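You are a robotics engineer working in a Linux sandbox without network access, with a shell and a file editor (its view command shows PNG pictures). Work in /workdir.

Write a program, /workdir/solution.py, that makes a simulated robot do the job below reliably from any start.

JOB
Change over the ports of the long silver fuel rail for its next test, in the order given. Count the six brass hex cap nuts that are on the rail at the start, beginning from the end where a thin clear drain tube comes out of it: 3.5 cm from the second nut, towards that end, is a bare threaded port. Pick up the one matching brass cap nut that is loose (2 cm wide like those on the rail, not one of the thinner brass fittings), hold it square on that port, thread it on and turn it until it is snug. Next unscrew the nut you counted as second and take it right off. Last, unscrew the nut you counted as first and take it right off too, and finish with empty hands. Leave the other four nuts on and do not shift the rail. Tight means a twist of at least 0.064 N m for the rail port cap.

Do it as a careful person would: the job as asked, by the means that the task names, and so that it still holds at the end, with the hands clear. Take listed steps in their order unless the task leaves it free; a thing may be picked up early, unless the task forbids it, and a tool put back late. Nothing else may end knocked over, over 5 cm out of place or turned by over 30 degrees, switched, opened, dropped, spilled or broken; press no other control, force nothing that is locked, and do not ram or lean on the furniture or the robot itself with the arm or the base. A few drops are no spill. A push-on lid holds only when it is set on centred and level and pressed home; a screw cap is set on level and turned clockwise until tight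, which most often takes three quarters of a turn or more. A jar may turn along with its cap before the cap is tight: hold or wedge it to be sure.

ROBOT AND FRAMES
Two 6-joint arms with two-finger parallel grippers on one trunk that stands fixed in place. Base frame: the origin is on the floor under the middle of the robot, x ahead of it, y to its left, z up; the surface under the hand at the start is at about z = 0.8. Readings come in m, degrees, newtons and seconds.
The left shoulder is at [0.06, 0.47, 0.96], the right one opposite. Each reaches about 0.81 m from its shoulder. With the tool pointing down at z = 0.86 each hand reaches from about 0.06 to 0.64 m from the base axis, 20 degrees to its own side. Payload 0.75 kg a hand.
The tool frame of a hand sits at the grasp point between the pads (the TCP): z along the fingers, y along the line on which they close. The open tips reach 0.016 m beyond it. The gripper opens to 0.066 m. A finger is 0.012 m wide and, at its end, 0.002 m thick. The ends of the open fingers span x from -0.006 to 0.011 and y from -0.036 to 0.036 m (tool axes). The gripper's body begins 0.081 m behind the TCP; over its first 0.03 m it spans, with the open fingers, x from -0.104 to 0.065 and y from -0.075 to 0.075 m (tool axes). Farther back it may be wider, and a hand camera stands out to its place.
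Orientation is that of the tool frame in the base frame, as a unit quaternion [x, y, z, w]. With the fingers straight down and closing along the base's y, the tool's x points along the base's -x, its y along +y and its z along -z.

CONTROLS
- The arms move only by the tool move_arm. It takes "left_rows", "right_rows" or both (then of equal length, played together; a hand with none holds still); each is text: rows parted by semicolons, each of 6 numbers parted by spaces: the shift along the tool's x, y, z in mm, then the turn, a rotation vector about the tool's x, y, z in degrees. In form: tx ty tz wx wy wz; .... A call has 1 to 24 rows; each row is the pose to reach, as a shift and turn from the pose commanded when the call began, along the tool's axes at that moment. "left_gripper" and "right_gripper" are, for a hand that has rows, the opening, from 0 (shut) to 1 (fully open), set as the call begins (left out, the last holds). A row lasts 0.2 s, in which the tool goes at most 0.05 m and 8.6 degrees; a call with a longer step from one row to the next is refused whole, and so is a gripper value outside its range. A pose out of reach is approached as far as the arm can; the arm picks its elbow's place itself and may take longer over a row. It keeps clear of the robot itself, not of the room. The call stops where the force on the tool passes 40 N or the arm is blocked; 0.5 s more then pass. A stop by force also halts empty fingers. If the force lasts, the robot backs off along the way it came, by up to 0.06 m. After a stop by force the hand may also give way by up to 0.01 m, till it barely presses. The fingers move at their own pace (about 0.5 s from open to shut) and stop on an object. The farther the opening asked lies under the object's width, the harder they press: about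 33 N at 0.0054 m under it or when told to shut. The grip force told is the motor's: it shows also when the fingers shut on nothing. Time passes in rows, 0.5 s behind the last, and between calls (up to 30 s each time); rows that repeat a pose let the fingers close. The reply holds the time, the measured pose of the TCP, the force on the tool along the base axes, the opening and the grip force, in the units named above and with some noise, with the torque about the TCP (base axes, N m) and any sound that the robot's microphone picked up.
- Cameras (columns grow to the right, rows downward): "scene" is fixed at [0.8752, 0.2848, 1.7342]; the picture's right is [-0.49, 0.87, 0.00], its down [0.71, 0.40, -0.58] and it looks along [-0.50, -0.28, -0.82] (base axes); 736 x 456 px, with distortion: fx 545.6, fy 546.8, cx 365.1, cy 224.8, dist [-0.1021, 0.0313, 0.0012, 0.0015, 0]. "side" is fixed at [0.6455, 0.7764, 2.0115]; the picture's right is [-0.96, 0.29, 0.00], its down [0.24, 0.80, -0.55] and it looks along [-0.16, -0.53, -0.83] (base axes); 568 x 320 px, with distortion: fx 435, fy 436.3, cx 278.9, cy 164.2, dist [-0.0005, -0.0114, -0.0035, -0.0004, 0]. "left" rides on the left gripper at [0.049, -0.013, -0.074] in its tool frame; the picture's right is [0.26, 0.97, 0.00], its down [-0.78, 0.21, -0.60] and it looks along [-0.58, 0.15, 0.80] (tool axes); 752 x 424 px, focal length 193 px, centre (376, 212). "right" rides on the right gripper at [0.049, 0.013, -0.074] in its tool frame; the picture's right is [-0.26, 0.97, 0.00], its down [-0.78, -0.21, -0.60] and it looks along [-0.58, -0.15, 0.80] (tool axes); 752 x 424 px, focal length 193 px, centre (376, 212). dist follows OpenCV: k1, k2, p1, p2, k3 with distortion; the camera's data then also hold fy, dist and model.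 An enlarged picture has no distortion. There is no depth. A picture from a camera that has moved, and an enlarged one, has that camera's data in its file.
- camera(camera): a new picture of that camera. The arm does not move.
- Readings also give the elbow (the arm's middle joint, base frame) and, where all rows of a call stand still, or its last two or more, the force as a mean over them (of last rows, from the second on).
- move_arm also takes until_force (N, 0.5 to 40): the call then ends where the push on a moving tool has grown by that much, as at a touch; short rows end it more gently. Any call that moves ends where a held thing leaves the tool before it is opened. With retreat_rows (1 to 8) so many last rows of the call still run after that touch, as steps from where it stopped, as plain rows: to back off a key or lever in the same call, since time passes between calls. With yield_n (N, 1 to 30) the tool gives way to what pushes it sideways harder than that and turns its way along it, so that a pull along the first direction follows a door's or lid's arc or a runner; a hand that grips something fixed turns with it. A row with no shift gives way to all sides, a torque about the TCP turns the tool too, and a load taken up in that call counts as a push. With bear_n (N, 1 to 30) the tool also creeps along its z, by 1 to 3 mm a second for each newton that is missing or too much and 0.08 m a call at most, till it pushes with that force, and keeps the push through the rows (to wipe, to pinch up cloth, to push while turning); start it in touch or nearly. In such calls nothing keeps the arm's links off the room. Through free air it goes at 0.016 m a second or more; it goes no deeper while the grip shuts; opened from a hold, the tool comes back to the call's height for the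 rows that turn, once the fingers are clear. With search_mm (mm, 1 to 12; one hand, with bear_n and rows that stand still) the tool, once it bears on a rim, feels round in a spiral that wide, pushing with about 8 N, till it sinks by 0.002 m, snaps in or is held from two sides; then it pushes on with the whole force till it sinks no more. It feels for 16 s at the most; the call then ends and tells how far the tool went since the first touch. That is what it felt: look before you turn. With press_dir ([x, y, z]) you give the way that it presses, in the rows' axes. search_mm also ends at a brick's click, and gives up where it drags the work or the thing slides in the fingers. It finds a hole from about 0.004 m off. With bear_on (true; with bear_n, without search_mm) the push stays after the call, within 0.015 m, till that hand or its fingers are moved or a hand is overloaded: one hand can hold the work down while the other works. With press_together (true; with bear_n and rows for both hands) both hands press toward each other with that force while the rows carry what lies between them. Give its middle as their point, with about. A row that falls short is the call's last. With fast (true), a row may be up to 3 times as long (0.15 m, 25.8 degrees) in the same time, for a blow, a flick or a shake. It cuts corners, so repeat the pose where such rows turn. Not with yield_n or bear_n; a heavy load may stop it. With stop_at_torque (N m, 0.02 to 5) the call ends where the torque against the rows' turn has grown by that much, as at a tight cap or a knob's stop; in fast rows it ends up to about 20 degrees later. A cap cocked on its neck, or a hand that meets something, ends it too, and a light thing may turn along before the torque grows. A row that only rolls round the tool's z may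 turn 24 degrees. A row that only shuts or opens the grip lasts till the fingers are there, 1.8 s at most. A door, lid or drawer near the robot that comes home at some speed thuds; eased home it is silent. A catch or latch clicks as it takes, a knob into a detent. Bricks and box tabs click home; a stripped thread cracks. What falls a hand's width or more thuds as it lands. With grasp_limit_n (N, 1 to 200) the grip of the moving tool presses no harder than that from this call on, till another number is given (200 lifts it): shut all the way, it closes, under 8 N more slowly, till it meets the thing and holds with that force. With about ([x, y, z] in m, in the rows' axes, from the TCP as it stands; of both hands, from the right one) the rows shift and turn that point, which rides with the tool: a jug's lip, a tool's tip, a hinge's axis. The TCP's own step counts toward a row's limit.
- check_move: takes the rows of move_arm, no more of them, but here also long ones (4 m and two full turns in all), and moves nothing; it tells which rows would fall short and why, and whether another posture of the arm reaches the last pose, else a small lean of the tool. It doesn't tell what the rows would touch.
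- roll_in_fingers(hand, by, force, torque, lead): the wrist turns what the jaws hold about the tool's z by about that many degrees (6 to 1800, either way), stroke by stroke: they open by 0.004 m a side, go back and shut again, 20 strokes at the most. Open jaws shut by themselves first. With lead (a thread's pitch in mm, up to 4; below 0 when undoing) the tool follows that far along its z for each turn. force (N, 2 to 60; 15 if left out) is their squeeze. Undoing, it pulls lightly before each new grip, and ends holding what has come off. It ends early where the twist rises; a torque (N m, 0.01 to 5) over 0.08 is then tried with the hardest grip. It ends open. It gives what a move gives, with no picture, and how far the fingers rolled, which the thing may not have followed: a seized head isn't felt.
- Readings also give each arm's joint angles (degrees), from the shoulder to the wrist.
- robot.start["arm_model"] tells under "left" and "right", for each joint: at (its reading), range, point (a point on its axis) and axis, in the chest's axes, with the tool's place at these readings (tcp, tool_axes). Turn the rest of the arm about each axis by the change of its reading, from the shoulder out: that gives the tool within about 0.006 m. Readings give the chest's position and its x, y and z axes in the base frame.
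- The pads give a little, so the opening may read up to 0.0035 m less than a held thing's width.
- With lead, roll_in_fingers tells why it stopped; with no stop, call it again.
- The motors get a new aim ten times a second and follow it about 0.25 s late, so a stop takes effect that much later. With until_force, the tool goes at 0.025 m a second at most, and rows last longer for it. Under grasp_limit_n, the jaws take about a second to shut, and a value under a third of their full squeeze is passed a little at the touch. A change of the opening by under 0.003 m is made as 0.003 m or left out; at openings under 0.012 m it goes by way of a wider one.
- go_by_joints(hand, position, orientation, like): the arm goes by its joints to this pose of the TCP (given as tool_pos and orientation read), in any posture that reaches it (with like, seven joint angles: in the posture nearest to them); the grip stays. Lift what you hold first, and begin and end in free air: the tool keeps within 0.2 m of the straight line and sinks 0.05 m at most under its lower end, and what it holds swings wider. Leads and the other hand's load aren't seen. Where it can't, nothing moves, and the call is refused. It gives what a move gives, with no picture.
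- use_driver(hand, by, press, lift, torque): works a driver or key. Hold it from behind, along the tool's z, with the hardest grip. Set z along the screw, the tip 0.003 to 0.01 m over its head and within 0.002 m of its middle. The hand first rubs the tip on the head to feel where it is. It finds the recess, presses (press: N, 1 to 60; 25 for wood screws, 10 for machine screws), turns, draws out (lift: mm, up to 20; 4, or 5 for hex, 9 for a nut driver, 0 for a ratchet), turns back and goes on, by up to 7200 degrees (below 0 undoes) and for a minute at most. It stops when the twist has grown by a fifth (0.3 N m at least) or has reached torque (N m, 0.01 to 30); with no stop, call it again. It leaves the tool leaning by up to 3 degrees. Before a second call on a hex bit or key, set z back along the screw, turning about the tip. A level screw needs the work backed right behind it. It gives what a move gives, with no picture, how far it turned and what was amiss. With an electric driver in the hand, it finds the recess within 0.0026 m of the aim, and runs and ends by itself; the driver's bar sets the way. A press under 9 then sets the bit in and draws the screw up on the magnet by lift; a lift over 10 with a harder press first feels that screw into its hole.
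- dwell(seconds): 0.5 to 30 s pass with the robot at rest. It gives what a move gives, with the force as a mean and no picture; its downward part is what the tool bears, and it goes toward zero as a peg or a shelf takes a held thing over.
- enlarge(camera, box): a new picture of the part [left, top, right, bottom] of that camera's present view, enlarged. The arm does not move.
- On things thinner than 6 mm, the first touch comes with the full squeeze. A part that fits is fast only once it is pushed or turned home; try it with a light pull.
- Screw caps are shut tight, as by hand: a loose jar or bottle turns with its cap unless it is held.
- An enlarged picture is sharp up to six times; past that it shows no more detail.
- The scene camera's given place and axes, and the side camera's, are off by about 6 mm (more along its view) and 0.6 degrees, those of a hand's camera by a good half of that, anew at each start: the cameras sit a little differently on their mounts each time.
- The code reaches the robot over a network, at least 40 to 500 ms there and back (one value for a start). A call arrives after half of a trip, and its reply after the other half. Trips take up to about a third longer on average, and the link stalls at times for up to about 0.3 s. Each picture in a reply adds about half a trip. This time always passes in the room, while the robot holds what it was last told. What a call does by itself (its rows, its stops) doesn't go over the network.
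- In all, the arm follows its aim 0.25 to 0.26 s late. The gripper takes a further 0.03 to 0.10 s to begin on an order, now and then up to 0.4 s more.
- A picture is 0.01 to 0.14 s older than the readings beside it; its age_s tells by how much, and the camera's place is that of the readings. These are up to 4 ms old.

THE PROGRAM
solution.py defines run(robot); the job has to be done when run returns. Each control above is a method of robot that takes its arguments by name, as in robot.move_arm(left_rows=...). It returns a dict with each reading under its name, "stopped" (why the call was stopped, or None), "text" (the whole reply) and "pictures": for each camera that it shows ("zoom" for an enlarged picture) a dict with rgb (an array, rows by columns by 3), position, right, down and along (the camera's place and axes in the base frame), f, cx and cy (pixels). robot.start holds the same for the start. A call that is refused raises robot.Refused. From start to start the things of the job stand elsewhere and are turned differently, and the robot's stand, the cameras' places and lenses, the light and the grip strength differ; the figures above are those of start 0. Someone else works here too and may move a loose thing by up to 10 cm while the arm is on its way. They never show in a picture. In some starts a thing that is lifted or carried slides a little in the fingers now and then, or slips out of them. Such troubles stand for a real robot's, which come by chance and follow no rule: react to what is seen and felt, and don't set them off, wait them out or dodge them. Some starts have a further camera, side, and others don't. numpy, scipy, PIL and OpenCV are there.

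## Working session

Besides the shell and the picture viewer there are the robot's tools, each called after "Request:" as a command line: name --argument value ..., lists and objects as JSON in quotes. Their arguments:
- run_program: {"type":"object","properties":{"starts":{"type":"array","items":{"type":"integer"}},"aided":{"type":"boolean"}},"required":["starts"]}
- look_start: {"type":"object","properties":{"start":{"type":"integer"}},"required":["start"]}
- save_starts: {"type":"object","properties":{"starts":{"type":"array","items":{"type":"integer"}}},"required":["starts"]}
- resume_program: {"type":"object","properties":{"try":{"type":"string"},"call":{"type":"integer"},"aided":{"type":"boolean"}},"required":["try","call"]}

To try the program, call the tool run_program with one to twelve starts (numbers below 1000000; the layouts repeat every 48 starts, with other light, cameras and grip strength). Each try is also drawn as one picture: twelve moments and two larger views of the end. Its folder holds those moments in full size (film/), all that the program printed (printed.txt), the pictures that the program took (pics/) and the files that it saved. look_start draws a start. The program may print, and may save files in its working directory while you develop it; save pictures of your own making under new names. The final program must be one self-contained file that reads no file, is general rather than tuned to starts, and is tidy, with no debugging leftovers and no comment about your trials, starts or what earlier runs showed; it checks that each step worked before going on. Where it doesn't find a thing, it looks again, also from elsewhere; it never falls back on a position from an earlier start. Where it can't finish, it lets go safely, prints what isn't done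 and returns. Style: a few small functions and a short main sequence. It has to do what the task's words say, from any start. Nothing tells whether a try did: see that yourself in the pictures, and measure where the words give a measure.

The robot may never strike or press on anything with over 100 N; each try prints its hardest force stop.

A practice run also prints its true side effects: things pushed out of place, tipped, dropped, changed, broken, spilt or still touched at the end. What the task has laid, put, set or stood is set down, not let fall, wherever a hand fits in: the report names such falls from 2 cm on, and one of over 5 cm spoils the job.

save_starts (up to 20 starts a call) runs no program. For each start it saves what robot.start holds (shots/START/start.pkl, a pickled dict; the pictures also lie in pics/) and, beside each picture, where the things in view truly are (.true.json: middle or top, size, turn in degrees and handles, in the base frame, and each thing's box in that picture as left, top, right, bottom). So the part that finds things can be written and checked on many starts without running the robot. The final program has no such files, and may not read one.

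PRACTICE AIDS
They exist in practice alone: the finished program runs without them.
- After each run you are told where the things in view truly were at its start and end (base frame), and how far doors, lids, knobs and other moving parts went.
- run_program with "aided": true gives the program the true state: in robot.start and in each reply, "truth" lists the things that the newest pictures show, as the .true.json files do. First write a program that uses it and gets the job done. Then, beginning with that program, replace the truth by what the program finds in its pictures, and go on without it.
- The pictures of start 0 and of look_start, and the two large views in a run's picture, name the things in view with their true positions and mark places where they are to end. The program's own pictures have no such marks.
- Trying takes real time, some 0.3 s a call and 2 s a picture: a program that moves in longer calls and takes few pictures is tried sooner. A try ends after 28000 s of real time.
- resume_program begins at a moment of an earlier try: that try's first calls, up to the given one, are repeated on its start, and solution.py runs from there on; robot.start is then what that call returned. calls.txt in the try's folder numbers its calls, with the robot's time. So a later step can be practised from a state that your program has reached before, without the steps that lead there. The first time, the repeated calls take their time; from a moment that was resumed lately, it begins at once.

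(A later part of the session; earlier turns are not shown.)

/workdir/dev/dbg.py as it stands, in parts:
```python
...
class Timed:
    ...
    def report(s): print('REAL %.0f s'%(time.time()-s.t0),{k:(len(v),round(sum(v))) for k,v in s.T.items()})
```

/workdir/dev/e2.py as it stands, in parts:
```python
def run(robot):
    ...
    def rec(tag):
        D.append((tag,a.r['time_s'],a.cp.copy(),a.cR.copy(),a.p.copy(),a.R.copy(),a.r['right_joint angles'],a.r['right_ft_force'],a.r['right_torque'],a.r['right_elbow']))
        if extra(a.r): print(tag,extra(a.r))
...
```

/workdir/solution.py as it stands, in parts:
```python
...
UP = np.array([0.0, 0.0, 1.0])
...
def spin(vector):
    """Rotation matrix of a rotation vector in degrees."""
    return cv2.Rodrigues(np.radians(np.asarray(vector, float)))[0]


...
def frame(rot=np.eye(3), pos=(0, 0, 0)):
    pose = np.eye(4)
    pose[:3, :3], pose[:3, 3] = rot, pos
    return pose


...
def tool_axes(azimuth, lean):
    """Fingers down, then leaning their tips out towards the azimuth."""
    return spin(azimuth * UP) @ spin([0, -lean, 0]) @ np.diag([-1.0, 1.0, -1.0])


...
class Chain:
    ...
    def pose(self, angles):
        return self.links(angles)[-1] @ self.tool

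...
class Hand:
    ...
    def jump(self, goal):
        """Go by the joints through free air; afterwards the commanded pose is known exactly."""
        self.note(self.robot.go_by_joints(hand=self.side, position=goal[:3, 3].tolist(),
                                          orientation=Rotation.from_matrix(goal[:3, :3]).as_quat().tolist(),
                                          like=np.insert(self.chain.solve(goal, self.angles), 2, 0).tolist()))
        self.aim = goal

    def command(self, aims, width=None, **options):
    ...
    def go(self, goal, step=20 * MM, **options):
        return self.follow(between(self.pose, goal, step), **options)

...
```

```bash
cd /workdir && cat src/c_hand.py && cat dev/dbg.py && cat dev/truth.py
```

```text
# ---------------------------------------------------------------- one arm

FULL_OPEN = 66 * MM


def tool_axes(azimuth, lean):
    """Fingers down, then leaning their tips out towards the azimuth."""
    return spin(azimuth * UP) @ spin([0, -lean, 0]) @ np.diag([-1.0, 1.0, -1.0])


def blend(a, b, t):
    return frame(spin(turn_of(b @ inverse(a)) * t) @ a[:3, :3], a[:3, 3] + (b - a)[:3, 3] * t)


def between(a, b, step=20 * MM):
    n = int(max(np.linalg.norm((b - a)[:3, 3]) / step, np.linalg.norm(turn_of(b @ inverse(a))) / 7)) + 1
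    return [blend(a, b, t) for t in np.arange(1, n + 1) / n]


class Chain:
    """Kinematics of one arm, from the robot's own model. Angles are in degrees."""

    def __init__(self, start, side):
        model = start["arm_model"][side]
        chest = frame(np.transpose(start["chest axes"]), start["chest position"])
        used = np.linalg.norm(model["axis"], axis=1) > 0.5
        self.rest, self.range = np.array(model["at"])[used], np.array(model["range"])[used]
        self.points = apply(chest, model["point"])[used]
        self.axes = unit(np.array(model["axis"])[used] @ chest[:3, :3].T)
        tool = chest @ frame(np.transpose(model["tool_axes"]), model["tcp"])
        self.tool = frame(spin(turn_of(tool)), tool[:3, 3])
        self.shoulder, elbow, wrist = self.points[[1, 2, 4]]
        self.span = np.linalg.norm(elbow - self.shoulder) + np.linalg.norm(wrist - elbow)
        self.wrist = apply(inverse(self.tool), wrist)

    def links(self, angles):
        moved = [frame()]
        for axis, point, angle in zip(self.axes, self.points, angles - self.rest):
            moved.append(moved[-1] @ about(spin(axis * angle), point))
        return moved

    def pose(self, angles):
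        return self.links(angles)[-1] @ self.tool

    def solve(self, goal, angles):
        for _ in range(40):
            links = self.links(angles)
            pose = links[-1] @ self.tool
            error = np.r_[(goal - pose)[:3, 3], np.radians(turn_of(goal @ inverse(pose)))]
            if np.linalg.norm(error) < 2e-5:
                break
            axes = np.array([link[:3, :3] @ axis for link, axis in zip(links, self.axes)])
            levers = [pose[:3, 3] - apply(link, point) for link, point in zip(links, self.points)]
            slope = np.c_[np.cross(axes, levers), axes]
            step = np.degrees(np.linalg.solve(slope @ slope.T + 1e-5 * np.eye(6), slope @ error))
            angles = np.clip(angles + step / max(1, np.abs(step).max() / 20), *self.range.T)
        return angles


class Hand:
    def __init__(self, robot, side):
        self.robot, self.side = robot, side
        self.chain = Chain(robot.start, side)
        self.note(robot.start)
        self.aim = self.pose
        self.camera = View.of(robot.start["pictures"][side])
        self.mount = inverse(self.pose) @ self.camera.pose
        self.shoulder = self.chain.shoulder
        # How far each joint's aim must lead it to overcome friction, going down and going up.
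        self.friction = np.array([[-0.15, -1.2, -0.2, -0.2, -0.3, -0.3], [0.15, 0.2, 0.4, 0.2, 0.1, 0.3]])

    def note(self, reply):
        self.reply, self.width = reply, reply[self.side + "_width"]
        self.pose = frame(Rotation.from_quat(reply[self.side + "_orientation"]).as_matrix(),
                          reply[self.side + "_tool_pos"])
        self.angles = self.chain.solve(self.pose, np.delete(reply[self.side + "_joint angles"], 2))

    def lead(self):
        return self.chain.solve(self.aim, self.angles) - self.angles

    def jump(self, goal):
        """Go by the joints through free air; afterwards the commanded pose is known exactly."""
        self.note(self.robot.go_by_joints(hand=self.side, position=goal[:3, 3].tolist(),
                                          orientation=Rotation.from_matrix(goal[:3, :3]).as_quat().tolist(),
                                          like=np.insert(self.chain.solve(goal, self.angles), 2, 0).tolist()))
        self.aim = goal

    def command(self, aims, width=None, **options):
        if width is not None:
            options[self.side + "_gripper"] = min(width / FULL_OPEN, 1.0)
        for first in range(0, len(aims), 24):
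            batch = aims[first:first + 24]
            rows = [np.r_[row[:3, 3] / MM, turn_of(row)] for row in inverse(self.aim) @ np.array(batch)]
            options[self.side + "_rows"] = ";".join(" ".join(f"{v:.3f}" for v in row) for row in rows)
            self.note(self.robot.move_arm(**options))
            self.aim = batch[-1]
            if self.reply["stopped"]:
                self.aim = self.pose
                return False
        return True

    def follow(self, path, free=True, **options):
        """Take the tool along a path, each joint's aim leading it by its friction."""
        angles, lead, run, aims = self.angles, self.lead(), np.zeros(6), [self.aim]
        low, high = np.minimum(self.friction[0], lead), np.maximum(self.friction[1], lead)
        for pose in path:
            step = self.chain.solve(pose, angles) - angles
            angles, lead = angles + step, np.clip(lead + 6 * step, low, high)
            run = np.where(run * step < 0, 0, run) + step
            aim = self.chain.pose(angles + lead)
            if np.linalg.norm(turn_of(aim @ inverse(aims[-1]))) > 8.4 or np.linalg.norm((aim - aims[-1])[:3, 3]) > 0.048:
                aims += between(aims[-1], aim, 48 * MM)
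            else:
                aims.append(aim)
        done = self.command(aims[1:], **options)
        if done and free:
            self.friction = np.where([run < -2, run > 2], self.lead(), self.friction)
        return done

    def go(self, goal, step=20 * MM, **options):
        return self.follow(between(self.pose, goal, step), **options)

    def settle(self, goal, slack=0.6 * MM, rounds=6):
        for _ in range(rounds):
            if (np.linalg.norm((goal - self.pose)[:3, 3] * [1, 1, 0.4]) < slack
                    and np.linalg.norm(turn_of(goal @ inverse(self.pose))) < 1.2):
                break
            self.go(goal, 8 * MM)

    def grip(self, width, force=None):
        options = {"grasp_limit_n": force} if force else {}
        self.command([self.aim], width, **options)

    def look(self, point, half):
        """An enlarged view, in the tool frame, of `half` m around a point given in that frame."""
        wide = View(self.camera.rgb, self.camera.lens, self.mount)
        size = np.array(wide.rgb.shape[1::-1])
        depth = apply(inverse(self.mount), point)[2]
        extent = size / 2 * np.clip(2 * half * wide.lens[0, 0] / depth / size[1], 1 / 6, 0.95)
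        at = np.clip(wide.pixels(point), extent, size - extent)
        reply = self.robot.enlarge(camera=self.side, box=[int(v) for v in np.r_[at - extent, at + extent]])
        view = View.of(reply["pictures"]["zoom"])
        return View(view.rgb, view.lens, self.mount)

    def calibrate(self):
        fingers = Fingers(self.width)
        score, pose = fit(self.look(fingers.middle, 42 * MM), fingers, frame(), 10 * MM, give=0.3, size=50 * MM)
        self.mount = inverse(pose) @ self.mount
        return score, pose


import pickle
np.set_printoptions(precision=1,suppress=True,linewidth=170)
def extra(r):
    return [l for l in r['text'].split('\n') if not l.startswith(('left_','right_','chest','time_s')) and 'joints allow' not in l]
def st(h,tag):
    r=h.reply;k=h.side
    print(tag,'t',r['time_s'],'p',h.pose[:3,3]*1000,'lag',(h.pose-h.aim)[:3,3]*1000,turn_of(h.pose@inverse(h.aim)),'F',r[k+'_ft_force'],'T',r[k+'_torque'],'w %.1f'%(h.width*1000),r[k+'_grasp_force'],r['stopped'] or '',extra(r) or '')
def ps(P):
    return '%s tilt %s yaw %.1f'%(P[:3,3]*1000,np.degrees(P[:2,2]),wrap(heading(P[:3,0]),60))
NPIC=[0]
def overlay(v,items,tag=''):
    im=v.rgb[...,::-1].copy()
    for k,(sh,P) in enumerate(items):
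        e=seen_edges(v,sh,P,[i for j,i in enumerate(items) if j!=k])
        if len(e):
            for p in drawn(v,e,P)[0]: cv2.circle(im,tuple(int(np.clip(round(x),-9999,9999)) for x in p),1,[(0,255,0),(0,0,255),(255,0,0),(255,255,0)][k%4],-1)
    cv2.imwrite('ov%03d_%s.jpg'%(NPIC[0],tag),im);NPIC[0]+=1
def true_layout(robot):
    T=robot.start['truth']
    C=np.array([t['centre'] for t in T if t['name']=='rail port cap'])-[0,0,.011]
    flip=abs([t for t in T if t['name'].startswith('fuel')][0]['yaw'])>90
    loose=C[C[:,2]<.85][0];on=C[C[:,2]>.85];on=on[np.argsort(on[:,1]*(1 if flip else -1))]
    return loose,on,on[1]-.035*unit(on[-1]-on[0])
PAD=np.array([3.5,0,13])*MM
def grasp(nut,az,lean,h=5.5*MM):
    """tool pose that holds the nut; az is snapped to the flats"""
    a=az-heading(nut[:3,0]);a=a-wrap(a-30,60)
    return nut@frame(tool_axes(a,lean),h*UP)@frame(pos=-PAD)
def locate(h,shape,guess,reach,tag='',half=None):
    g=inverse(h.pose)@guess;F=(Fingers(h.width),frame())
    v=h.look(apply(g,shape.middle),half or reach+18*MM)
    q,P=fit(v,shape,g,reach,[F]);overlay(v,[(shape,P),F],tag)
    print(tag,'fit %.2f'%q,ps(h.pose@P),'in tool',P[:3,3]*1000);h.view=v
    return h.pose@P
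def both(h,nut,port,tag=''):
    F=(Fingers(h.width),frame());H=inverse(h.pose)
    v=h.look(apply(H@nut,[0,0,.006]),24*MM)
    q,N=fit(v,Nut,H@nut,5*MM,[F]);q2,P=fit(v,Port,H@port,5*MM,[F,(Nut,N)],give=.3)
    overlay(v,[(Nut,N),(Port,P),F],tag)
    print(tag,'fit %.2f %.2f'%(q,q2),'nut',ps(h.pose@N),'in tool',N[:3,3]*1000,'on port',ps(inverse(P)@N))
    return h.pose@N,h.pose@P
def truth_near(robot,p):
    r=robot.camera(camera='scene')
    for t in r['truth']:
        if t['name']=='rail port cap' and np.linalg.norm((t['centre']-p)[:2])<.02: print('   TRUTH',{k:v for k,v in t.items() if k not in('name','size')})
import time
class Timed:
    def __init__(s,robot):
        s.r=robot;s.T={};s.Refused=robot.Refused;s.start=dict(robot.start);s.t0=time.time()
        print('start keys',[k for k in s.start if not k.startswith(('left','right'))],list(s.start['pictures']))
        s.start['pictures']=dict(s.start['pictures'])
    def need(s,*cams):
        for c in cams:
            if c not in s.start['pictures']:
                r=s.camera(camera=c);s.start['pictures'][c]=r['pictures'][c]
                if c=='scene' and 'truth' in r: s.start['truth']=r['truth']
        return s
    def __getattr__(s,n):
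        f=getattr(s.r,n)
        def g(**k):
            t=time.time();r=f(**k);s.T.setdefault(n,[]).append(time.time()-t);return r
        return g
    def report(s): print('REAL %.0f s'%(time.time()-s.t0),{k:(len(v),round(sum(v))) for k,v in s.T.items()})
import pickle,json,glob,numpy as np,os
def truth(s):
    th={}
    for f in glob.glob(f'/workdir/shots/{s}/pics/*.true.json'):
        for t in json.load(open(f))['things']:
            th[(t['name'],tuple(t.get('centre',t.get('top',[]))))]=t
    caps=np.array([k[1] for k in th if k[0]=='rail port cap'])
    rail=[t for k,t in th.items() if k[0].startswith('fuel')][0]
    on=caps[caps[:,2]>0.85]; loose=caps[caps[:,2]<0.85]
    flip=abs(rail['yaw'])>90
    on=on[np.argsort(on[:,1]*(1 if flip else -1))]
    return on,loose[0] if len(loose) else None,rail
if __name__=='__main__':
    S=[];L=[]
    for s in range(48):
        if not os.path.exists(f'/workdir/shots/{s}'): continue
        on,loose,rail=truth(s)
        u=on[-1]-on[0];u/=np.linalg.norm(u);v=np.cross([0,0,1],u)
        S.append((on-on[0])@u)
        port=on[1]-0.035*u
        out=[]
        for p in (loose,port,on[1],on[0]):
            out.append('L%.3f R%.3f'%tuple(np.hypot(p[0]-.06,p[1]-y) for y in(.47,-.47)))
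        print(s,int(rail['yaw']),' | '.join(out),np.round([(loose-on[0])@u,(loose-on[0])@v],3),np.round([(rail['centre']-on[0])@u,(rail['centre']-on[0])@v],3))
    print(np.mean(S,0),np.std(S,0))
```

```bash
cd /workdir && cat dev/e5.py dev/e6.py && cat runs/008_start17/printed.txt | cut -c1-250 | head -70
```

```text
def run(robot):
    robot=Timed(robot).need('scene','right')
    loose,on,port=true_layout(robot)
    h=Hand(robot,'right');az=heading(on[0]-h.shoulder)
    nut=frame(pos=on[0])
    h.go(raised(grasp(nut,az,0),.06),width=.066);h.grip(.066)
    q,P=h.calibrate();print(q,P[:3,3]*1000,turn_of(P))
    g=raised(grasp(nut,az,0),.025);h.go(g,width=.032);h.settle(g);st(h,'near')
    nut=locate(h,Nut,nut,.01,'near')
    for i in range(3):
        g=grasp(nut,az+120,0)
        a=h.aim;d=wrap(heading(-g[:3,0])-az)-wrap(heading(-h.pose[:3,0])-az)
        h.play([raised(about(spin(nut[:3,2]*t),nut[:3,3])@a,.01) for t in np.linspace(0,d,33)[1:]]);h.settle(g);st(h,'at')
        h.grip(0,8);st(h,'grip')
        if i<2:
            a=h.aim;h.play([about(spin(nut[:3,2]*t),nut[:3,3])@a for t in np.linspace(0,-240,33)[1:]]);st(h,'turned')
            h.grip(.028);truth_near(robot,on[0])
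    a=h.aim;h.play([about(spin(nut[:3,2]*t),nut[:3,3])@a for t in np.linspace(0,-180,25)[1:]]);st(h,'turned')
    h.grip(.028);truth_near(robot,on[0])
    for force,n in ((5,36),(10,14),(20,14),(60,14)):
        h.go(raised(h.aim,.02))
        nut=locate(h,Nut,nut,.005,'free')
        g=grasp(nut,az+60,0);h.go(raised(g,.015));h.settle(g);h.grip(0,force);st(h,'grip %d'%force)
        for k in range(n):
            h.play([about(spin(nut[:3,2]*-3),nut[:3,3])@h.aim]);r=h.reply
            print(3*k+3,'lag %.1f'%turn_of(h.pose@inverse(h.aim))[2],'Tz',r['right_torque'][2],'w',h.width,r['right_grasp_force'],extra(r) or '')
        h.grip(.028);truth_near(robot,on[0])
    h.go(raised(h.aim,.08));robot.report()
def run(robot):
    robot=Timed(robot)
    loose,on,port=true_layout(robot)
    H=[Hand(robot,s) for s in('left','right')]
    for h in H:
        h.jump(frame(tool_axes(0,0),[.35,h.shoulder[1],1.05]));st(h,'jump');print(h.lead().round(2).tolist())
    h=min(H,key=lambda h:np.linalg.norm(h.shoulder-on[0]))
    az=heading(on[0]-h.shoulder);d=unit((on[0]-h.shoulder)*[1,1,0])
    def at(D,z,lean,da=0): return frame(tool_axes(az+da,lean),np.r_[(h.shoulder+D*d)[:2],z])
    def rep(tag,g): print(tag,'t',h.reply['time_s'],'err',spin(-az*UP)@(h.pose-g)[:3,3]*1000,'%.1f'%np.linalg.norm(turn_of(h.pose@inverse(g))),'lead',h.lead().round(2).tolist(),'q',h.angles.round(0),extra(h.reply) or '')
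    for D,z,lean in((.5,.96,0),(.46,.96,0),(.57,.96,0),(.54,.96,0),(.545,.955,0),(.54,.955,0),(.54,.958,0),(.54,.954,0)):
        g=at(D,z,lean);h.go(g);rep('go',g)
        if z<.96: h.go(g);rep('   again',g)
    h.go(at(.69,.96,47,-30))
    for i in range(2):
        for a,b in((-30,0),(0,30),(30,-30)):
            h.follow([at(.69,.96,47,t) for t in np.linspace(a,b,1+abs(a-b)//6)[1:]]);rep('arc %d %d'%(a,b),at(.69,.96,47,b))
    g=at(.69,.96,47,-30)
    for i in range(2): h.go(g);rep('   again',g)
    g=at(.688,.963,47,-30)
    for i in range(3): h.go(g);rep('   up',g)
    h.note(robot.dwell(seconds=3));rep('dwell',g)
    print(h.friction.round(2).tolist())
    r=robot.enlarge(camera=h.side,box=[300,150,450,250]);print(list(r))
    robot.report()
start keys ['stopped', 'text', 'time_s', 'chest position', 'chest axes', 'truth', 'pictures', 'arm_model'] ['scene', 'right', 'left', 'side']
jump t 2.0 p [ 352.3  468.2 1042.4] lag [ 2.3 -1.7 -7.6] [0.  1.7 0. ] F [12.8, -0.5, 6.0] T [-0.01, 0.45, 0.03] w 66.0 0.0  
[-0.33, -1.65, 0.15, -0.01, -0.22, -0.33]
jump t 3.8 p [ 352.4 -468.5 1042.4] lag [ 2.4  1.6 -7.6] [ 0.   1.7 -0.2] F [14.6, -0.1, 5.7] T [0.11, 0.39, -0.08] w 66.0 0.1  
[-0.31, -1.67, 0.17, -0.01, -0.22, -0.53]
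go t 7.4 err [-2.1  0.8 -7.6] 1.1 lead [0.16, -0.4, -0.65, -0.01, 0.04, -0.27] q [29. 31. 66. -0. 84. -0.] 
go t 8.4 err [ -0.1  -1.1 -11. ] 1.5 lead [0.04, -2.69, 0.58, 0.16, -0.52, 0.11] q [29. 23. 79.  0. 79. -0.] 
go t 10.4 err [ 0.2  0.2 -0.5] 0.3 lead [-0.18, -0.11, -1.33, 0.09, 0.51, 0.01] q [ 29.  55.  21.  -0. 105.   0.] 
go t 11.4 err [ 0.6 -0.  -3.5] 0.5 lead [-0.18, -3.37, 1.14, 0.2, -0.87, -0.21] q [29. 41. 47. -0. 92. -0.] 
go t 12.2 err [ 4.4 -0.1  0.7] 1.2 lead [-0.13, -0.15, -1.12, 0.03, 0.19, 0.03] q [28. 42. 45.  0. 91.  0.] 
   again t 12.9 err [-1.2  0.4 -2.9] 0.5 lead [0.17, -0.54, -0.22, -0.09, 0.46, -0.2] q [29. 42. 46. -0. 92. -0.] 
go t 13.7 err [-1.6 -0.4 -0.9] 0.2 lead [0.15, -2.74, -0.17, 0.12, -0.06, 0.39] q [29. 40. 50.  0. 90. -0.] 
   again t 14.5 err [ 1.4 -0.1  0.6] 0.5 lead [0.02, -0.19, -1.07, -0.11, 0.66, -0.06] q [29. 41. 48. -0. 91.  0.] 
go t 15.3 err [ 1.4 -0.6  2.1] 0.2 lead [-0.19, -0.85, -0.37, 0.12, 0.15, -0.25] q [29. 41. 47.  0. 92. -0.] 
   again t 16.1 err [2.9 0.1 1.2] 0.5 lead [-0.18, -3.11, 0.82, -0.2, -0.97, 0.07] q [29. 41. 47. -0. 92. -0.] 
go t 16.9 err [0.5 0.6 1. ] 0.5 lead [-0.11, -3.05, 0.43, -0.08, -0.46, 0.27] q [29. 40. 49. -0. 90. -0.] 
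   again t 17.7 err [ 1.1 -0.1  4.5] 0.7 lead [0.01, -0.72, -1.21, 0.15, 0.7, -0.05] q [29. 40. 49.  0. 91.  0.] 
arc -30 0 t 21.9 err [ 0.3 -0.5  5.9] 0.7 lead [0.18, -2.87, -0.26, -0.56, -0.2, 0.34] q [29. 42. 56.  0. 34. -0.] 
arc 0 30 t 23.5 err [-1.3  0.5 -1.1] 0.2 lead [0.25, -0.05, -1.57, -0.65, 0.71, 0.24] q [ 36.  50.  43. -34.  53.  50.] 
arc 30 -30 t 26.1 err [ 0.1 -1.2 -0.2] 0.4 lead [-0.23, -0.15, -1.51, 0.58, 0.62, -0.22] q [ 21.  50.  42.  34.  53. -50.] 
arc -30 0 t 27.7 err [ 0.3 -0.6 -0.2] 0.3 lead [0.17, -2.96, -0.16, -0.47, -0.18, 0.31] q [29. 43. 56. -0. 35. -0.] 
arc 0 30 t 29.4 err [0.5 0.4 1.1] 0.3 lead [0.16, -0.25, -1.2, -0.31, 0.49, 0.06] q [ 36.  50.  41. -34.  53.  50.] 
arc 30 -30 t 32.0 err [-0.   0.4 -0.5] 0.1 lead [-0.2, -0.18, -1.44, 0.49, 0.7, -0.2] q [ 21.  50.  42.  34.  53. -50.] 
   again t 32.8 err [ 0.5 -0.6 -0.2] 0.5 lead [-0.03, -0.72, -0.38, 0.02, -0.12, 0.01] q [ 21.  51.  41.  34.  54. -50.] 
   again t 33.6 err [-0.3 -0.8 -1.4] 0.5 lead [0.06, -3.25, 0.19, 0.2, -0.66, 0.08] q [ 21.  50.  42.  34.  53. -50.] 
   up t 34.4 err [-0.4  1.2  0.7] 0.4 lead [0.11, -2.77, -0.62, -0.18, -0.02, -0.08] q [ 21.  49.  44.  34.  52. -50.] 
   up t 35.1 err [-0.3 -1.1  1.6] 0.3 lead [0.11, -0.29, -0.85, 0.66, 0.04, -0.22] q [ 21.  49.  42.  34.  53. -49.] 
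   up t 35.9 err [ 0.1 -0.9 -0.3] 0.2 lead [-0.25, -1.11, 0.09, 0.63, -0.39, -0.29] q [ 21.  49.  42.  34.  53. -50.] 
dwell t 39.5 err [ 0.  -0.5 -1.2] 0.3 lead [-0.21, -1.2, 0.14, 0.63, -0.47, -0.26] q [ 21.  50.  42.  34.  53. -50.] 
[[-0.2, -2.96, -1.44, -0.31, -0.18, -0.2], [0.16, -0.18, -0.16, 0.49, 0.7, 0.06]]
['stopped', 'text', '4.24 times; it has an f, cx and cy of its own', 'truth', 'pictures']
REAL 28 s {'go_by_joints': (2, 3), 'move_arm': (24, 22), 'dwell': (1, 2), 'enlarge': (1, 2)}
```

View /workdir/start0/pics/000_scene.png

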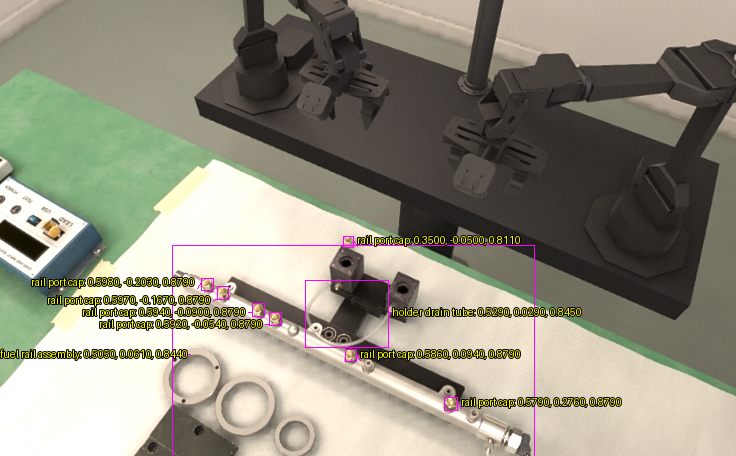

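```bash
cd /workdir && ls shots/0 shots/0/pics runs/00*/ && python3 dev/truth.py
```

```text
runs/003_start3/:
calls.txt
film
film.png
log.pkl
pics
printed.txt
solution.py

runs/004_start3/:
D.pkl
calls.txt
film
film.png
log.pkl
pics
printed.txt
solution.py

runs/005_start28/:
calls.txt
film
film.png
log.pkl
pics
printed.txt
solution.py

runs/006_start3/:
calls.txt
film
film.png
ov000_far.jpg
ov001_near.jpg
ov002_at.jpg
ov003_held.jpg
ov004_free.jpg
ov005_held.jpg
ov006_free.jpg
ov007_held.jpg
ov008_free.jpg
ov009_held.jpg
ov010_free.jpg
ov011_held.jpg
ov012_free.jpg
ov013_held.jpg
ov014_free.jpg
ov015_held.jpg
ov016_free.jpg
ov017_held.jpg
ov018_free.jpg
pics
printed.txt
solution.py

runs/007_start3/:
calls.txt
film
film.png
ov000_near.jpg
ov001_free.jpg
ov002_free.jpg
ov003_free.jpg
ov004_free.jpg
pics
printed.txt
solution.py

runs/008_start12/:
calls.txt
film
film.png
pics
printed.txt
solution.py

runs/008_start17/:
calls.txt
film
film.png
pics
printed.txt
solution.py

runs/008_start5/:
calls.txt
film
film.png
pics
printed.txt
solution.py

runs/008_start8/:
calls.txt
film
film.png
pics
printed.txt
solution.py

shots/0:
pics
start.pkl

shots/0/pics:
000_left.json
000_left.png
000_left.true.json
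000_right.json
000_right.png
000_right.true.json
000_scene.json
000_scene.png
000_scene.true.json
000_side.json
000_side.png
000_side.true.json
0 2 L0.595 R0.510 | L0.626 R0.796 | L0.647 R0.771 | L0.554 R0.909 [ 0.317 -0.242] [ 0.212 -0.082]
1 177 L0.552 R0.552 | L0.569 R0.624 | L0.544 R0.654 | L0.685 R0.508 [0.108 0.076] [ 0.212 -0.082]
2 180 L0.580 R0.580 | L0.533 R0.728 | L0.511 R0.757 | L0.636 R0.613 [0.015 0.071] [ 0.212 -0.082]
3 -179 L0.528 R0.528 | L0.596 R0.561 | L0.566 R0.589 | L0.723 R0.456 [0.17  0.096] [ 0.212 -0.083]
4 179 L0.552 R0.552 | L0.587 R0.621 | L0.561 R0.649 | L0.704 R0.511 [0.124 0.089] [ 0.212 -0.082]
5 -180 L0.580 R0.580 | L0.545 R0.757 | L0.524 R0.785 | L0.644 R0.644 [0.001 0.1  ] [ 0.212 -0.083]
6 178 L0.621 R0.540 | L0.650 R0.637 | L0.626 R0.664 | L0.763 R0.537 [0.103 0.099] [ 0.212 -0.082]
7 179 L0.552 R0.552 | L0.538 R0.655 | L0.513 R0.684 | L0.654 R0.539 [0.073 0.074] [ 0.212 -0.082]
8 2 L0.665 R0.400 | L0.646 R0.713 | L0.671 R0.689 | L0.556 R0.821 [ 0.332 -0.259] [ 0.211 -0.083]
9 -180 L0.510 R0.595 | L0.568 R0.678 | L0.544 R0.706 | L0.680 R0.569 [0.125 0.116] [ 0.212 -0.083]
10 2 L0.665 R0.400 | L0.687 R0.664 | L0.713 R0.642 | L0.586 R0.768 [ 0.269 -0.252] [ 0.212 -0.083]
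11 177 L0.484 R0.573 | L0.525 R0.631 | L0.500 R0.662 | L0.643 R0.509 [0.129 0.094] [ 0.212 -0.083]
12 177 L0.552 R0.552 | L0.588 R0.607 | L0.562 R0.636 | L0.705 R0.495 [0.131 0.079] [ 0.212 -0.082]
13 178 L0.580 R0.580 | L0.582 R0.687 | L0.560 R0.716 | L0.689 R0.576 [0.074 0.082] [ 0.212 -0.082]
14 -3 L0.665 R0.400 | L0.642 R0.713 | L0.664 R0.687 | L0.562 R0.830 [ 0.357 -0.239] [ 0.212 -0.083]
15 -179 L0.528 R0.528 | L0.582 R0.544 | L0.552 R0.573 | L0.712 R0.435 [0.171 0.069] [ 0.212 -0.083]
16 -1 L0.759 R0.326 | L0.775 R0.603 | L0.802 R0.584 | L0.670 R0.697 [ 0.271 -0.255] [ 0.211 -0.083]
17 0 L0.640 R0.470 | L0.691 R0.734 | L0.713 R0.711 | L0.607 R0.841 [ 0.277 -0.246] [ 0.212 -0.082]
18 -178 L0.621 R0.540 | L0.636 R0.630 | L0.610 R0.656 | L0.755 R0.537 [0.104 0.087] [ 0.212 -0.082]
19 -4 L0.640 R0.470 | L0.693 R0.754 | L0.713 R0.729 | L0.623 R0.867 [ 0.309 -0.25 ] [ 0.211 -0.082]
20 180 L0.595 R0.510 | L0.547 R0.641 | L0.521 R0.670 | L0.664 R0.527 [0.037 0.072] [ 0.211 -0.082]
21 177 L0.580 R0.580 | L0.641 R0.627 | L0.616 R0.654 | L0.753 R0.524 [0.152 0.086] [ 0.212 -0.082]
22 180 L0.552 R0.552 | L0.593 R0.621 | L0.567 R0.649 | L0.713 R0.515 [0.13  0.095] [ 0.212 -0.082]
23 -180 L0.552 R0.552 | L0.613 R0.613 | L0.586 R0.640 | L0.733 R0.510 [0.148 0.103] [ 0.212 -0.083]
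24 -178 L0.552 R0.552 | L0.609 R0.594 | L0.581 R0.621 | L0.733 R0.494 [0.159 0.085] [ 0.212 -0.082]
25 -179 L0.580 R0.580 | L0.617 R0.658 | L0.591 R0.684 | L0.731 R0.560 [0.121 0.091] [ 0.211 -0.082]
26 178 L0.484 R0.573 | L0.465 R0.676 | L0.441 R0.707 | L0.580 R0.550 [0.067 0.074] [ 0.211 -0.082]
27 -1 L0.573 R0.484 | L0.663 R0.676 | L0.688 R0.652 | L0.571 R0.787 [ 0.206 -0.237] [ 0.212 -0.082]
28 0 L0.640 R0.470 | L0.697 R0.704 | L0.721 R0.681 | L0.609 R0.809 [ 0.25  -0.231] [ 0.211 -0.082]
29 -2 L0.573 R0.484 | L0.614 R0.751 | L0.635 R0.725 | L0.541 R0.869 [ 0.3   -0.247] [ 0.211 -0.082]
30 -179 L0.540 R0.621 | L0.653 R0.637 | L0.627 R0.662 | L0.770 R0.544 [0.211 0.101] [ 0.212 -0.082]
31 179 L0.484 R0.573 | L0.532 R0.640 | L0.506 R0.670 | L0.650 R0.521 [0.129 0.108] [ 0.212 -0.082]
32 179 L0.552 R0.552 | L0.565 R0.664 | L0.540 R0.693 | L0.678 R0.552 [0.082 0.103] [ 0.212 -0.083]
33 -179 L0.528 R0.528 | L0.551 R0.599 | L0.523 R0.628 | L0.676 R0.485 [0.12  0.092] [ 0.212 -0.082]
34 1 L0.573 R0.484 | L0.619 R0.737 | L0.642 R0.712 | L0.535 R0.850 [ 0.273 -0.249] [ 0.212 -0.082]
35 180 L0.595 R0.510 | L0.560 R0.615 | L0.534 R0.644 | L0.681 R0.503 [0.062 0.063] [ 0.211 -0.082]
[0.         0.18168568 0.33016774 0.36631977 0.44332728 0.47948122] [0.         0.00048994 0.00025367 0.00039688 0.00037991 0.00044818]
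```

```bash
cd /workdir && cat > dev/e7.py <<'EOF'
def run(robot):
    robot=Timed(robot)
    H=[Hand(robot,s) for s in('left','right')]
    for h in H: h.jump(frame(tool_axes(0,0),[.35,h.shoulder[1],1.05]))
    h=H[1];az=25
    g=frame(tool_axes(az,40),np.r_[(h.shoulder+.64*spin(az*UP)[:,0])[:2],.95])
    h.go(g)
    L=[]
    for j,s in ((1,.15),(2,.1),(0,.04),(3,.08),(4,.08)):
        a=h.angles+[0,-1.6,-.6,0,.2,0]
        h.command([h.chain.pose(a)]*2)
        q0=h.angles.copy()
        for d in [1]*20+[-1]*36:
            a[j]+=d*s
            h.command([h.chain.pose(a)])
            L.append((j,h.reply['time_s'],a-q0,h.angles-q0,h.reply['right_ft_force'],h.reply['right_torque']))
    pickle.dump(L,open('L.pkl','wb'))
    robot.report()
EOF
cat src/{a,b,c}_*.py dev/dbg.py dev/e7.py > solution.py
```

```text
(no output)
```

Request:
run_program --starts '[3]' --aided true

```text
start 3: the program ran to its end; ended at 254 s after 288 calls; force stops 0; side effects: none; picture: runs/009_start3/film.png
truly, at the start (base frame, m): fuel rail assembly middle [0.477, 0.047, 0.844], turned -179.0 degrees; rail port cap middle [0.391, 0.163, 0.879], turned -179.0 degrees; rail port cap middle [0.396, 0.014, 0.879], turned -179.0 degrees; rail port cap middle [0.39, 0.199, 0.879], turned -179.0 degrees; rail port cap middle [0.401, -0.167, 0.879], turned -179.0 degrees; rail port cap middle [0.3, 0.0, 0.811], turned -90.0 degrees; rail port cap middle [0.388, 0.276, 0.879], turned -179.0 degrees; holder drain tube middle [0.454, 0.079, 0.845]; rail port cap middle [0.386, 0.312, 0.879], turned -179.0 degrees; rail drain tube middle [0.239, -0.3, 0.838]
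truly, at the end (base frame, m): fuel rail assembly middle [0.477, 0.047, 0.844], turned -179.0 degrees; drilled centring ring middle [0.689, -0.095, 0.807], turned -90.0 degrees; rail port cap middle [0.386, 0.312, 0.879], turned -179.0 degrees; rail port cap middle [0.388, 0.276, 0.879], turned -179.0 degrees; rail port cap middle [0.401, -0.167, 0.879], turned -179.0 degrees; large centring ring middle [0.683, 0.018, 0.807], turned -90.0 degrees; bracket base plate middle [0.82, -0.02, 0.81], turned -90.0 degrees; rail port cap middle [0.39, 0.199, 0.879], turned -179.0 degrees; socket latch button middle [0.6, -0.515, 0.883], slid to -0.0 (shut 0.0, open 0.004); rail port cap middle [0.396, 0.014, 0.879], turned -179.0 degrees; rail port cap middle [0.391, 0.163, 0.879], turned -179.0 degrees; holder drain tube middle [0.454, 0.079, 0.845]; small centring ring middle [0.684, 0.121, 0.807], turned -90.0 degrees; crocodile clip middle [0.635, 0.527, 0.804], turned -90.0 degrees; clip jaw lever middle [0.635, 0.54, 0.804], turned to -0.0 degrees (shut 0.0, open 26.0); two-clip lead middle [0.655, 0.427, 0.802]
truly, parts that move: clip jaw lever turns from 0 (shut) to 26 (open) degrees: -0 at the start, -0 to -0 on the way, -0 at the end; clip jaw lever turns from 0 (shut) to 26 (open) degrees: -0 at the start, -0 to -0 on the way, -0 at the end; socket latch button slides from 0 (shut) to 4 (open) mm: -0 at the start, -0 to -0 on the way, -0 at the end; clip jaw lever turns from 0 (shut) to 26 (open) degrees: -0 at the start, -0 to -0 on the way, -0 at the end
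start keys ['stopped', 'text', 'time_s', 'chest position', 'chest axes', 'truth', 'pictures', 'arm_model'] ['scene', 'right', 'left', 'side']
REAL 351 s {'go_by_joints': (2, 6), 'move_arm': (286, 345)}
```

```bash
cd /workdir && python3 -c "
import pickle,numpy as np
L=pickle.load(open('runs/009_start3/L.pkl','rb'))
for j in (1,2,0,3,4):
    R=[l for l in L if l[0]==j]
    print('joint',j)
    print(' '.join('%.2f/%.2f'%(l[2][j]-l[3][j],l[3][j]) for l in R))
    print('others end',R[-1][3].round(2))
"; head -c 1500 runs/009_start3/calls.txt
```

```text
joint 1
-1.47/0.01 -1.39/0.08 -1.23/0.07 -1.09/0.07 -0.92/0.06 -0.80/0.09 -0.61/0.05 -0.49/0.08 -0.36/0.10 -0.44/0.33 -0.31/0.35 -0.38/0.57 -0.38/0.72 -0.28/0.77 -0.41/1.05 -0.42/1.21 -0.36/1.30 -0.42/1.51 -0.32/1.56 -0.29/1.68 -0.47/1.71 -0.60/1.69 -0.79/1.73 -0.96/1.75 -1.13/1.77 -1.27/1.76 -1.42/1.76 -1.55/1.74 -1.66/1.70 -1.81/1.70 -1.93/1.67 -2.14/1.73 -2.25/1.69 -2.39/1.67 -2.52/1.66 -2.69/1.68 -2.75/1.59 -2.75/1.44 -2.87/1.41 -2.92/1.31 -3.03/1.27 -2.86/0.95 -2.79/0.73 -2.94/0.73 -3.08/0.71 -2.93/0.42 -3.04/0.38 -3.13/0.32 -2.77/-0.19 -2.75/-0.36 -2.83/-0.43 -2.98/-0.43 -3.12/-0.45 -2.82/-0.90 -2.91/-0.95 -2.80/-1.22
others end [ 0.   -1.22  0.07 -0.12 -0.08  0.23]
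joint 2
-0.42/-0.01 -0.45/0.12 -0.15/-0.08 -0.21/0.08 -0.02/-0.01 0.05/0.02 -0.13/0.30 -0.26/0.53 -0.47/0.84 -0.37/0.84 -0.26/0.83 -0.41/1.08 -0.49/1.26 -0.78/1.65 -0.74/1.71 -0.60/1.67 -0.48/1.65 -0.41/1.68 -0.44/1.81 -0.61/2.08 -0.76/2.13 -0.90/2.17 -0.98/2.15 -1.06/2.13 -0.83/1.80 -0.79/1.66 -0.67/1.44 -0.83/1.50 -0.80/1.37 -1.04/1.51 -1.03/1.40 -1.11/1.38 -0.69/0.86 -0.69/0.76 -0.65/0.62 -0.70/0.57 -0.60/0.37 -0.64/0.31 -0.62/0.19 -0.71/0.18 -0.59/-0.04 -0.58/-0.15 -0.33/-0.50 -0.14/-0.79 -0.22/-0.81 -0.20/-0.93 -0.24/-0.99 -0.39/-0.94 -0.37/-1.06 -0.65/-0.88 -0.59/-1.03 -0.14/-1.59 -0.25/-1.58 -0.40/-1.53 -0.41/-1.62 -0.50/-1.63
others end [ 0.03 -0.27 -1.63  0.05  0.51  0.01]
joint 0
0.03/-0.00 0.07/-0.00 0.11/-0.00 0.14/0.01 0.17/0.01 0.20/0.03 0.23/0.04 0.16/0.15 0.19/0.16 0.20/0.19 0.23/0.20 0.27/0.19 0.26/0.24 0.30/0.24 0.39/0.20 0.31/0.32 0.33/0.34 0.29/0.41 0.32/0.43 0.35/0.43 0.30/0.44 0.25/0.46 0.21/0.46 0.15/0.48 0.11/0.48 0.08/0.47 0.04/0.47 0.03/0.44 -0.01/0.44 -0.05/0.44 -0.05/0.40 -0.04/0.35 0.05/0.21 -0.00/0.23 -0.05/0.24 -0.11/0.25 -0.15/0.25 -0.18/0.25 -0.17/0.20 -0.20/0.18 -0.23/0.17 -0.24/0.15 -0.25/0.12 -0.20/0.02 -0.23/0.01 -0.26/0.01 -0.29/-0.01 -0.28/-0.06 -0.14/-0.23 -0.18/-0.23 -0.21/-0.25 -0.14/-0.35 -0.17/-0.37 -0.20/-0.38 -0.12/-0.49 -0.16/-0.50
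others end [-0.5  -0.23 -0.16  0.06  0.07 -0.17]
joint 3
0.17/-0.04 0.33/-0.11 0.45/-0.16 0.53/-0.16 0.62/-0.17 0.72/-0.18 0.65/-0.04 0.03/0.67 -0.08/0.85 -0.01/0.87 0.07/0.87 0.14/0.87 0.22/0.87 0.34/0.83 0.42/0.83 0.30/1.03 0.38/1.03 0.46/1.03 0.58/1.00 0.17/1.49 0.09/1.49 0.42/1.08 0.34/1.08 0.25/1.08 0.18/1.07 -0.09/1.26 -0.17/1.27 0.16/0.86 0.12/0.82 0.04/0.82 -0.04/0.82 -0.13/0.83 0.24/0.37 0.16/0.37 0.08/0.38 -0.00/0.38 0.28/0.01 0.20/0.01 0.12/0.01 0.04/0.01 0.00/-0.03 0.38/-0.49 0.30/-0.49 -0.07/-0.19 -0.15/-0.19 -0.23/-0.19 0.19/-0.69 0.10/-0.69 0.23/-0.90 0.15/-0.89 0.07/-0.90 0.04/-0.94 -0.05/-0.93 -0.14/-0.93 -0.23/-0.92 -0.12/-1.10
others end [ 0.07 -0.21 -0.44 -1.1   0.1  -0.01]
joint 4
-0.22/0.09 -0.23/0.17 0.15/-0.13 0.22/-0.11 0.30/-0.11 -0.37/0.63 -0.33/0.67 -0.24/0.66 -0.19/0.70 -0.07/0.65 -0.01/0.67 -0.35/1.09 -0.40/1.23 -0.10/1.00 0.17/0.82 -0.11/1.17 -0.03/1.17 0.03/1.20 -0.17/1.48 -0.12/1.51 -0.26/1.56 -0.36/1.58 -0.57/1.71 -0.70/1.76 -0.76/1.75 -1.00/1.91 -0.72/1.55 -0.42/1.16 -0.33/1.00 -0.40/0.98 -0.46/0.97 -0.55/0.98 -0.47/0.82 -0.35/0.62 -0.43/0.62 -0.65/0.76 -0.55/0.58 -0.82/0.76 -0.68/0.55 -0.97/0.76 -0.87/0.58 -0.79/0.41 -0.89/0.44 -0.34/-0.19 -0.37/-0.25 -0.45/-0.25 -0.55/-0.22 -0.47/-0.38 -0.11/-0.82 -0.17/-0.85 -0.36/-0.73 -0.39/-0.79 -0.51/-0.74 -0.65/-0.68 -0.66/-0.76 -0.48/-1.02
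others end [ 0.05 -0.17 -0.56 -0.14 -1.02 -0.03]
1 2.0 s go_by_joints
2 3.9 s go_by_joints
3 8.7 s move_arm
4 9.8 s move_arm
5 10.6 s move_arm
6 11.5 s move_arm
7 12.3 s move_arm
8 13.2 s move_arm
9 14.1 s move_arm
10 14.9 s move_arm
11 15.8 s move_arm
12 16.6 s move_arm
13 17.5 s move_arm
14 18.4 s move_arm
15 19.2 s move_arm
16 20.1 s move_arm
17 20.9 s move_arm
18 21.8 s move_arm
19 22.6 s move_arm
20 23.5 s move_arm
21 24.3 s move_arm
22 25.2 s move_arm
23 26.0 s move_arm
24 26.9 s move_arm
25 27.7 s move_arm
26 28.6 s move_arm
27 29.4 s move_arm
28 30.3 s move_arm
29 31.1 s move_arm
30 32.0 s move_arm
31 32.8 s move_arm
32 33.7 s move_arm
33 34.6 s move_arm
34 35.4 s move_arm
35 36.3 s move_arm
36 37.2 s move_arm
37 38.1 s move_arm
38 38.9 s move_arm
39 40.0 s move_arm
40 40.8 s move_arm
41 41.7 s move_arm
42 42.5 s move_arm
43 43.4 s move_arm
44 44.2 s move_arm
45 45.1 s move_arm
46 46.0 s move_arm
47 46.8 s move_arm
48 47.7 s move_arm
49 48.5 s move_arm
50 49.6 s move_arm
51 50.4 s move_arm
52 51.3 s move_arm
53 52.1 s move_arm
54 53.0 s move_arm
55 53.8 s move_arm
56 54.7 s move_arm
57 55.5 s move_arm
58 56.5 s move_arm
59 57.3 s move_arm
60 58.2 s move_arm
61 59.2 s move_arm
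62 60.1 s move_arm
63 61.0 s move_arm
64 61.8 s move_arm
65 62.7 s move_arm
66 63.5 s move_arm
67 64.4 s move_arm
68 65.2 s move_arm
69 66.1 s move_arm
70 66.9 s move_arm
71 67.8 s move_arm
72 68.6 s move_arm
73 69.5 s move_arm
74 70.3 s move_arm
75 71.2 s move_arm
76 72.1 s move_arm
77 72.9 s move_arm
78 73.8 s move_arm
79 74.6 s move_arm
80 7
```

```bash
cd /workdir && python3 -c "
import pickle,numpy as np
np.set_printoptions(precision=2,suppress=True,linewidth=170)
L=pickle.load(open('runs/009_start3/L.pkl','rb'))
for j in (3,):
    R=[l for l in L if l[0]==j]
    for l in R[:45]: print('%.2f'%l[2][j],l[3],l[4],l[5])
s=pickle.load(open('shots/3/start.pkl','rb'));print(s['arm_model']['right']);print(s['right_orientation'],s['right_tool_pos'])
"
```

```text
0.14 [-0.   -0.03  0.02 -0.04 -0.09  0.02] [-11.5, -6.2, -6.2] [0.24, -0.32, 0.03]
0.22 [ 0.07 -0.02 -0.03 -0.11 -0.05  0.13] [-9.4, -5.8, -5.8] [0.27, -0.34, -0.01]
0.30 [ 0.09 -0.07  0.05 -0.16 -0.23  0.15] [-8.2, -5.1, -5.1] [0.26, -0.35, 0.03]
0.38 [ 0.09 -0.08 -0.   -0.16 -0.17  0.15] [-8.5, -4.7, -5.0] [0.21, -0.26, -0.03]
0.46 [ 0.1  -0.08 -0.05 -0.17 -0.11  0.17] [-7.2, -4.2, -4.9] [0.19, -0.27, 0.06]
0.54 [ 0.12 -0.1  -0.05 -0.18 -0.1   0.19] [-10.5, -4.4, -4.8] [0.09, -0.27, 0.01]
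0.62 [ 0.11 -0.15  0.06 -0.04 -0.29  0.1 ] [-6.6, -2.9, -3.9] [0.06, -0.29, 0.03]
0.70 [ 0.15 -0.1  -0.17  0.67 -0.29  0.24] [12.4, 4.5, 3.1] [-0.25, 0.36, -0.01]
0.78 [ 0.13 -0.11 -0.13  0.85 -0.33  0.12] [10.3, 5.2, 1.9] [-0.27, 0.36, -0.01]
0.86 [ 0.12 -0.11 -0.11  0.87 -0.35  0.1 ] [9.6, 4.6, 3.1] [-0.24, 0.33, 0.0]
0.94 [ 0.12 -0.11 -0.11  0.87 -0.35  0.1 ] [8.3, 3.8, 1.9] [-0.26, 0.3, 0.01]
1.02 [ 0.12 -0.14 -0.04  0.87 -0.39  0.09] [9.4, 3.7, 1.8] [-0.08, 0.2, 0.01]
1.10 [ 0.12 -0.14 -0.04  0.87 -0.39  0.09] [8.9, 3.9, 0.9] [-0.05, 0.14, -0.02]
1.18 [ 0.16 -0.15 -0.02  0.83 -0.4   0.15] [-3.1, -1.2, -2.7] [-0.03, -0.24, 0.03]
1.26 [ 0.15 -0.14 -0.08  0.83 -0.35  0.15] [-3.5, -1.4, -3.0] [-0.04, -0.2, 0.02]
1.34 [ 0.12 -0.15 -0.09  1.03 -0.35  0.01] [-3.5, -0.8, -1.9] [-0.01, -0.17, 0.02]
1.42 [ 0.12 -0.15 -0.1   1.03 -0.34  0.01] [-2.3, -0.8, -2.3] [-0.03, -0.19, -0.01]
1.50 [ 0.12 -0.16 -0.12  1.03 -0.32  0.01] [10.0, 4.6, 1.7] [-0.11, 0.16, 0.02]
1.58 [ 0.16 -0.14 -0.1   1.   -0.35  0.06] [1.5, 0.5, -0.7] [-0.02, 0.03, 0.0]
1.66 [ 0.17 -0.13 -0.15  1.49 -0.29  0.19] [-4.3, -1.9, -3.2] [0.01, -0.36, 0.02]
1.58 [ 0.17 -0.14 -0.17  1.49 -0.26  0.2 ] [-3.0, -1.2, -3.1] [0.05, -0.34, -0.01]
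1.50 [ 0.17 -0.1  -0.25  1.08 -0.04  0.3 ] [-5.8, -3.7, -4.4] [0.23, -0.34, 0.02]
1.42 [ 0.17 -0.11 -0.28  1.08 -0.    0.3 ] [-10.1, -5.3, -4.0] [0.2, -0.34, 0.01]
1.34 [ 0.17 -0.09 -0.34  1.08  0.04  0.3 ] [-10.3, -5.3, -5.3] [0.21, -0.34, 0.02]
1.26 [ 0.17 -0.13 -0.34  1.07  0.08  0.31] [-8.0, -4.3, -3.2] [0.17, -0.32, -0.02]
1.18 [ 0.14 -0.22 -0.15  1.26 -0.19  0.14] [-9.2, -4.2, -3.2] [0.13, -0.27, 0.01]
1.10 [ 0.13 -0.2  -0.19  1.27 -0.16  0.13] [0.2, 0.2, -1.4] [0.01, -0.08, 0.0]
1.02 [ 0.16 -0.16 -0.37  0.86  0.06  0.15] [-7.6, -3.4, -3.3] [0.25, -0.3, 0.01]
0.94 [ 0.16 -0.19 -0.3   0.82 -0.08  0.17] [-7.6, -4.2, -3.5] [0.24, -0.31, -0.02]
0.86 [ 0.16 -0.2  -0.31  0.82 -0.06  0.17] [-6.0, -3.7, -2.9] [0.21, -0.25, 0.0]
0.78 [ 0.16 -0.19 -0.37  0.82 -0.02  0.17] [-5.5, -3.2, -3.1] [0.23, -0.3, -0.04]
0.70 [ 0.15 -0.21 -0.31  0.83 -0.05  0.16] [-3.9, -0.5, -2.4] [0.11, -0.16, -0.03]
0.62 [ 0.17 -0.14 -0.49  0.37  0.13  0.3 ] [-4.1, -2.1, -1.4] [0.2, -0.1, -0.01]
0.54 [ 0.17 -0.14 -0.5   0.37  0.15  0.3 ] [-3.7, -2.3, -1.4] [0.14, -0.13, -0.03]
0.46 [ 0.16 -0.13 -0.55  0.38  0.18  0.29] [-3.7, -2.2, -1.4] [0.2, -0.1, -0.02]
0.38 [ 0.16 -0.13 -0.56  0.38  0.2   0.29] [-2.7, -1.2, -1.1] [0.16, -0.12, -0.01]
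0.30 [ 0.13 -0.2  -0.41  0.01  0.06  0.2 ] [3.5, 1.1, 0.8] [-0.02, 0.17, 0.0]
0.22 [ 0.13 -0.2  -0.41  0.01  0.06  0.2 ] [-0.3, 0.3, -0.8] [0.05, -0.08, -0.03]
0.14 [ 0.13 -0.2  -0.41  0.01  0.06  0.2 ] [-0.7, -0.6, -0.9] [0.05, -0.06, -0.04]
0.06 [ 0.13 -0.2  -0.41  0.01  0.06  0.2 ] [-0.5, -0.4, -0.5] [0.05, -0.03, 0.01]
-0.02 [ 0.14 -0.24 -0.32 -0.03 -0.1   0.22] [-5.1, -0.8, -1.4] [0.04, -0.19, 0.01]
-0.10 [ 0.16 -0.14 -0.55 -0.49  0.11  0.37] [-4.6, -1.9, -2.2] [0.16, -0.17, -0.02]
-0.18 [ 0.16 -0.14 -0.56 -0.49  0.13  0.37] [-4.3, -3.1, -2.7] [0.17, -0.1, -0.01]
-0.26 [ 0.09 -0.13 -0.59 -0.19  0.13  0.03] [-2.2, -0.5, -0.5] [0.16, -0.1, -0.01]
-0.34 [ 0.09 -0.13 -0.59 -0.19  0.13  0.03] [-1.4, -0.4, -1.9] [0.15, -0.07, -0.02]
{'at': [49.72, 5.61, 0.0, 70.3, -0.01, 104.73, 49.6], 'range': [[-175.0, 175.0], [-104.0, 70.0], [0.0, 0.0], [2.0, 178.0], [-175.0, 175.0], [-105.0, 126.0], [-175.0, 175.0]], 'point': [[0.06, -0.47, -0.0481], [0.06, -0.47, 0.0], [0.06, -0.47, 0.0], [0.1173, -0.4024, 0.2927], [0.2427, -0.2544, 0.3414], [0.3054, -0.1804, 0.3657], [0.3046, -0.1813, 0.261]], 'axis': [[0.0, 0.0, 1.0], [-0.7629, 0.6465, 0.0], [0.0, 0.0, 0.0], [-0.7629, 0.6465, 0.0], [0.6271, 0.74, 0.2434], [-0.7629, 0.6465, -0.0002], [-0.0072, -0.0087, -0.9999]], 'slides': [False, False, False, False, False, False, False], 'tcp': [0.304, -0.1821, 0.166], 'tool_axes': [[-1.0, -0.0013, 0.0064], [-0.0014, 1.0, -0.0087], [-0.0064, -0.0087, -0.9999]]}
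[-0.001, 1.0, -0.004, -0.003] [0.3042, -0.1822, 1.1261]
```

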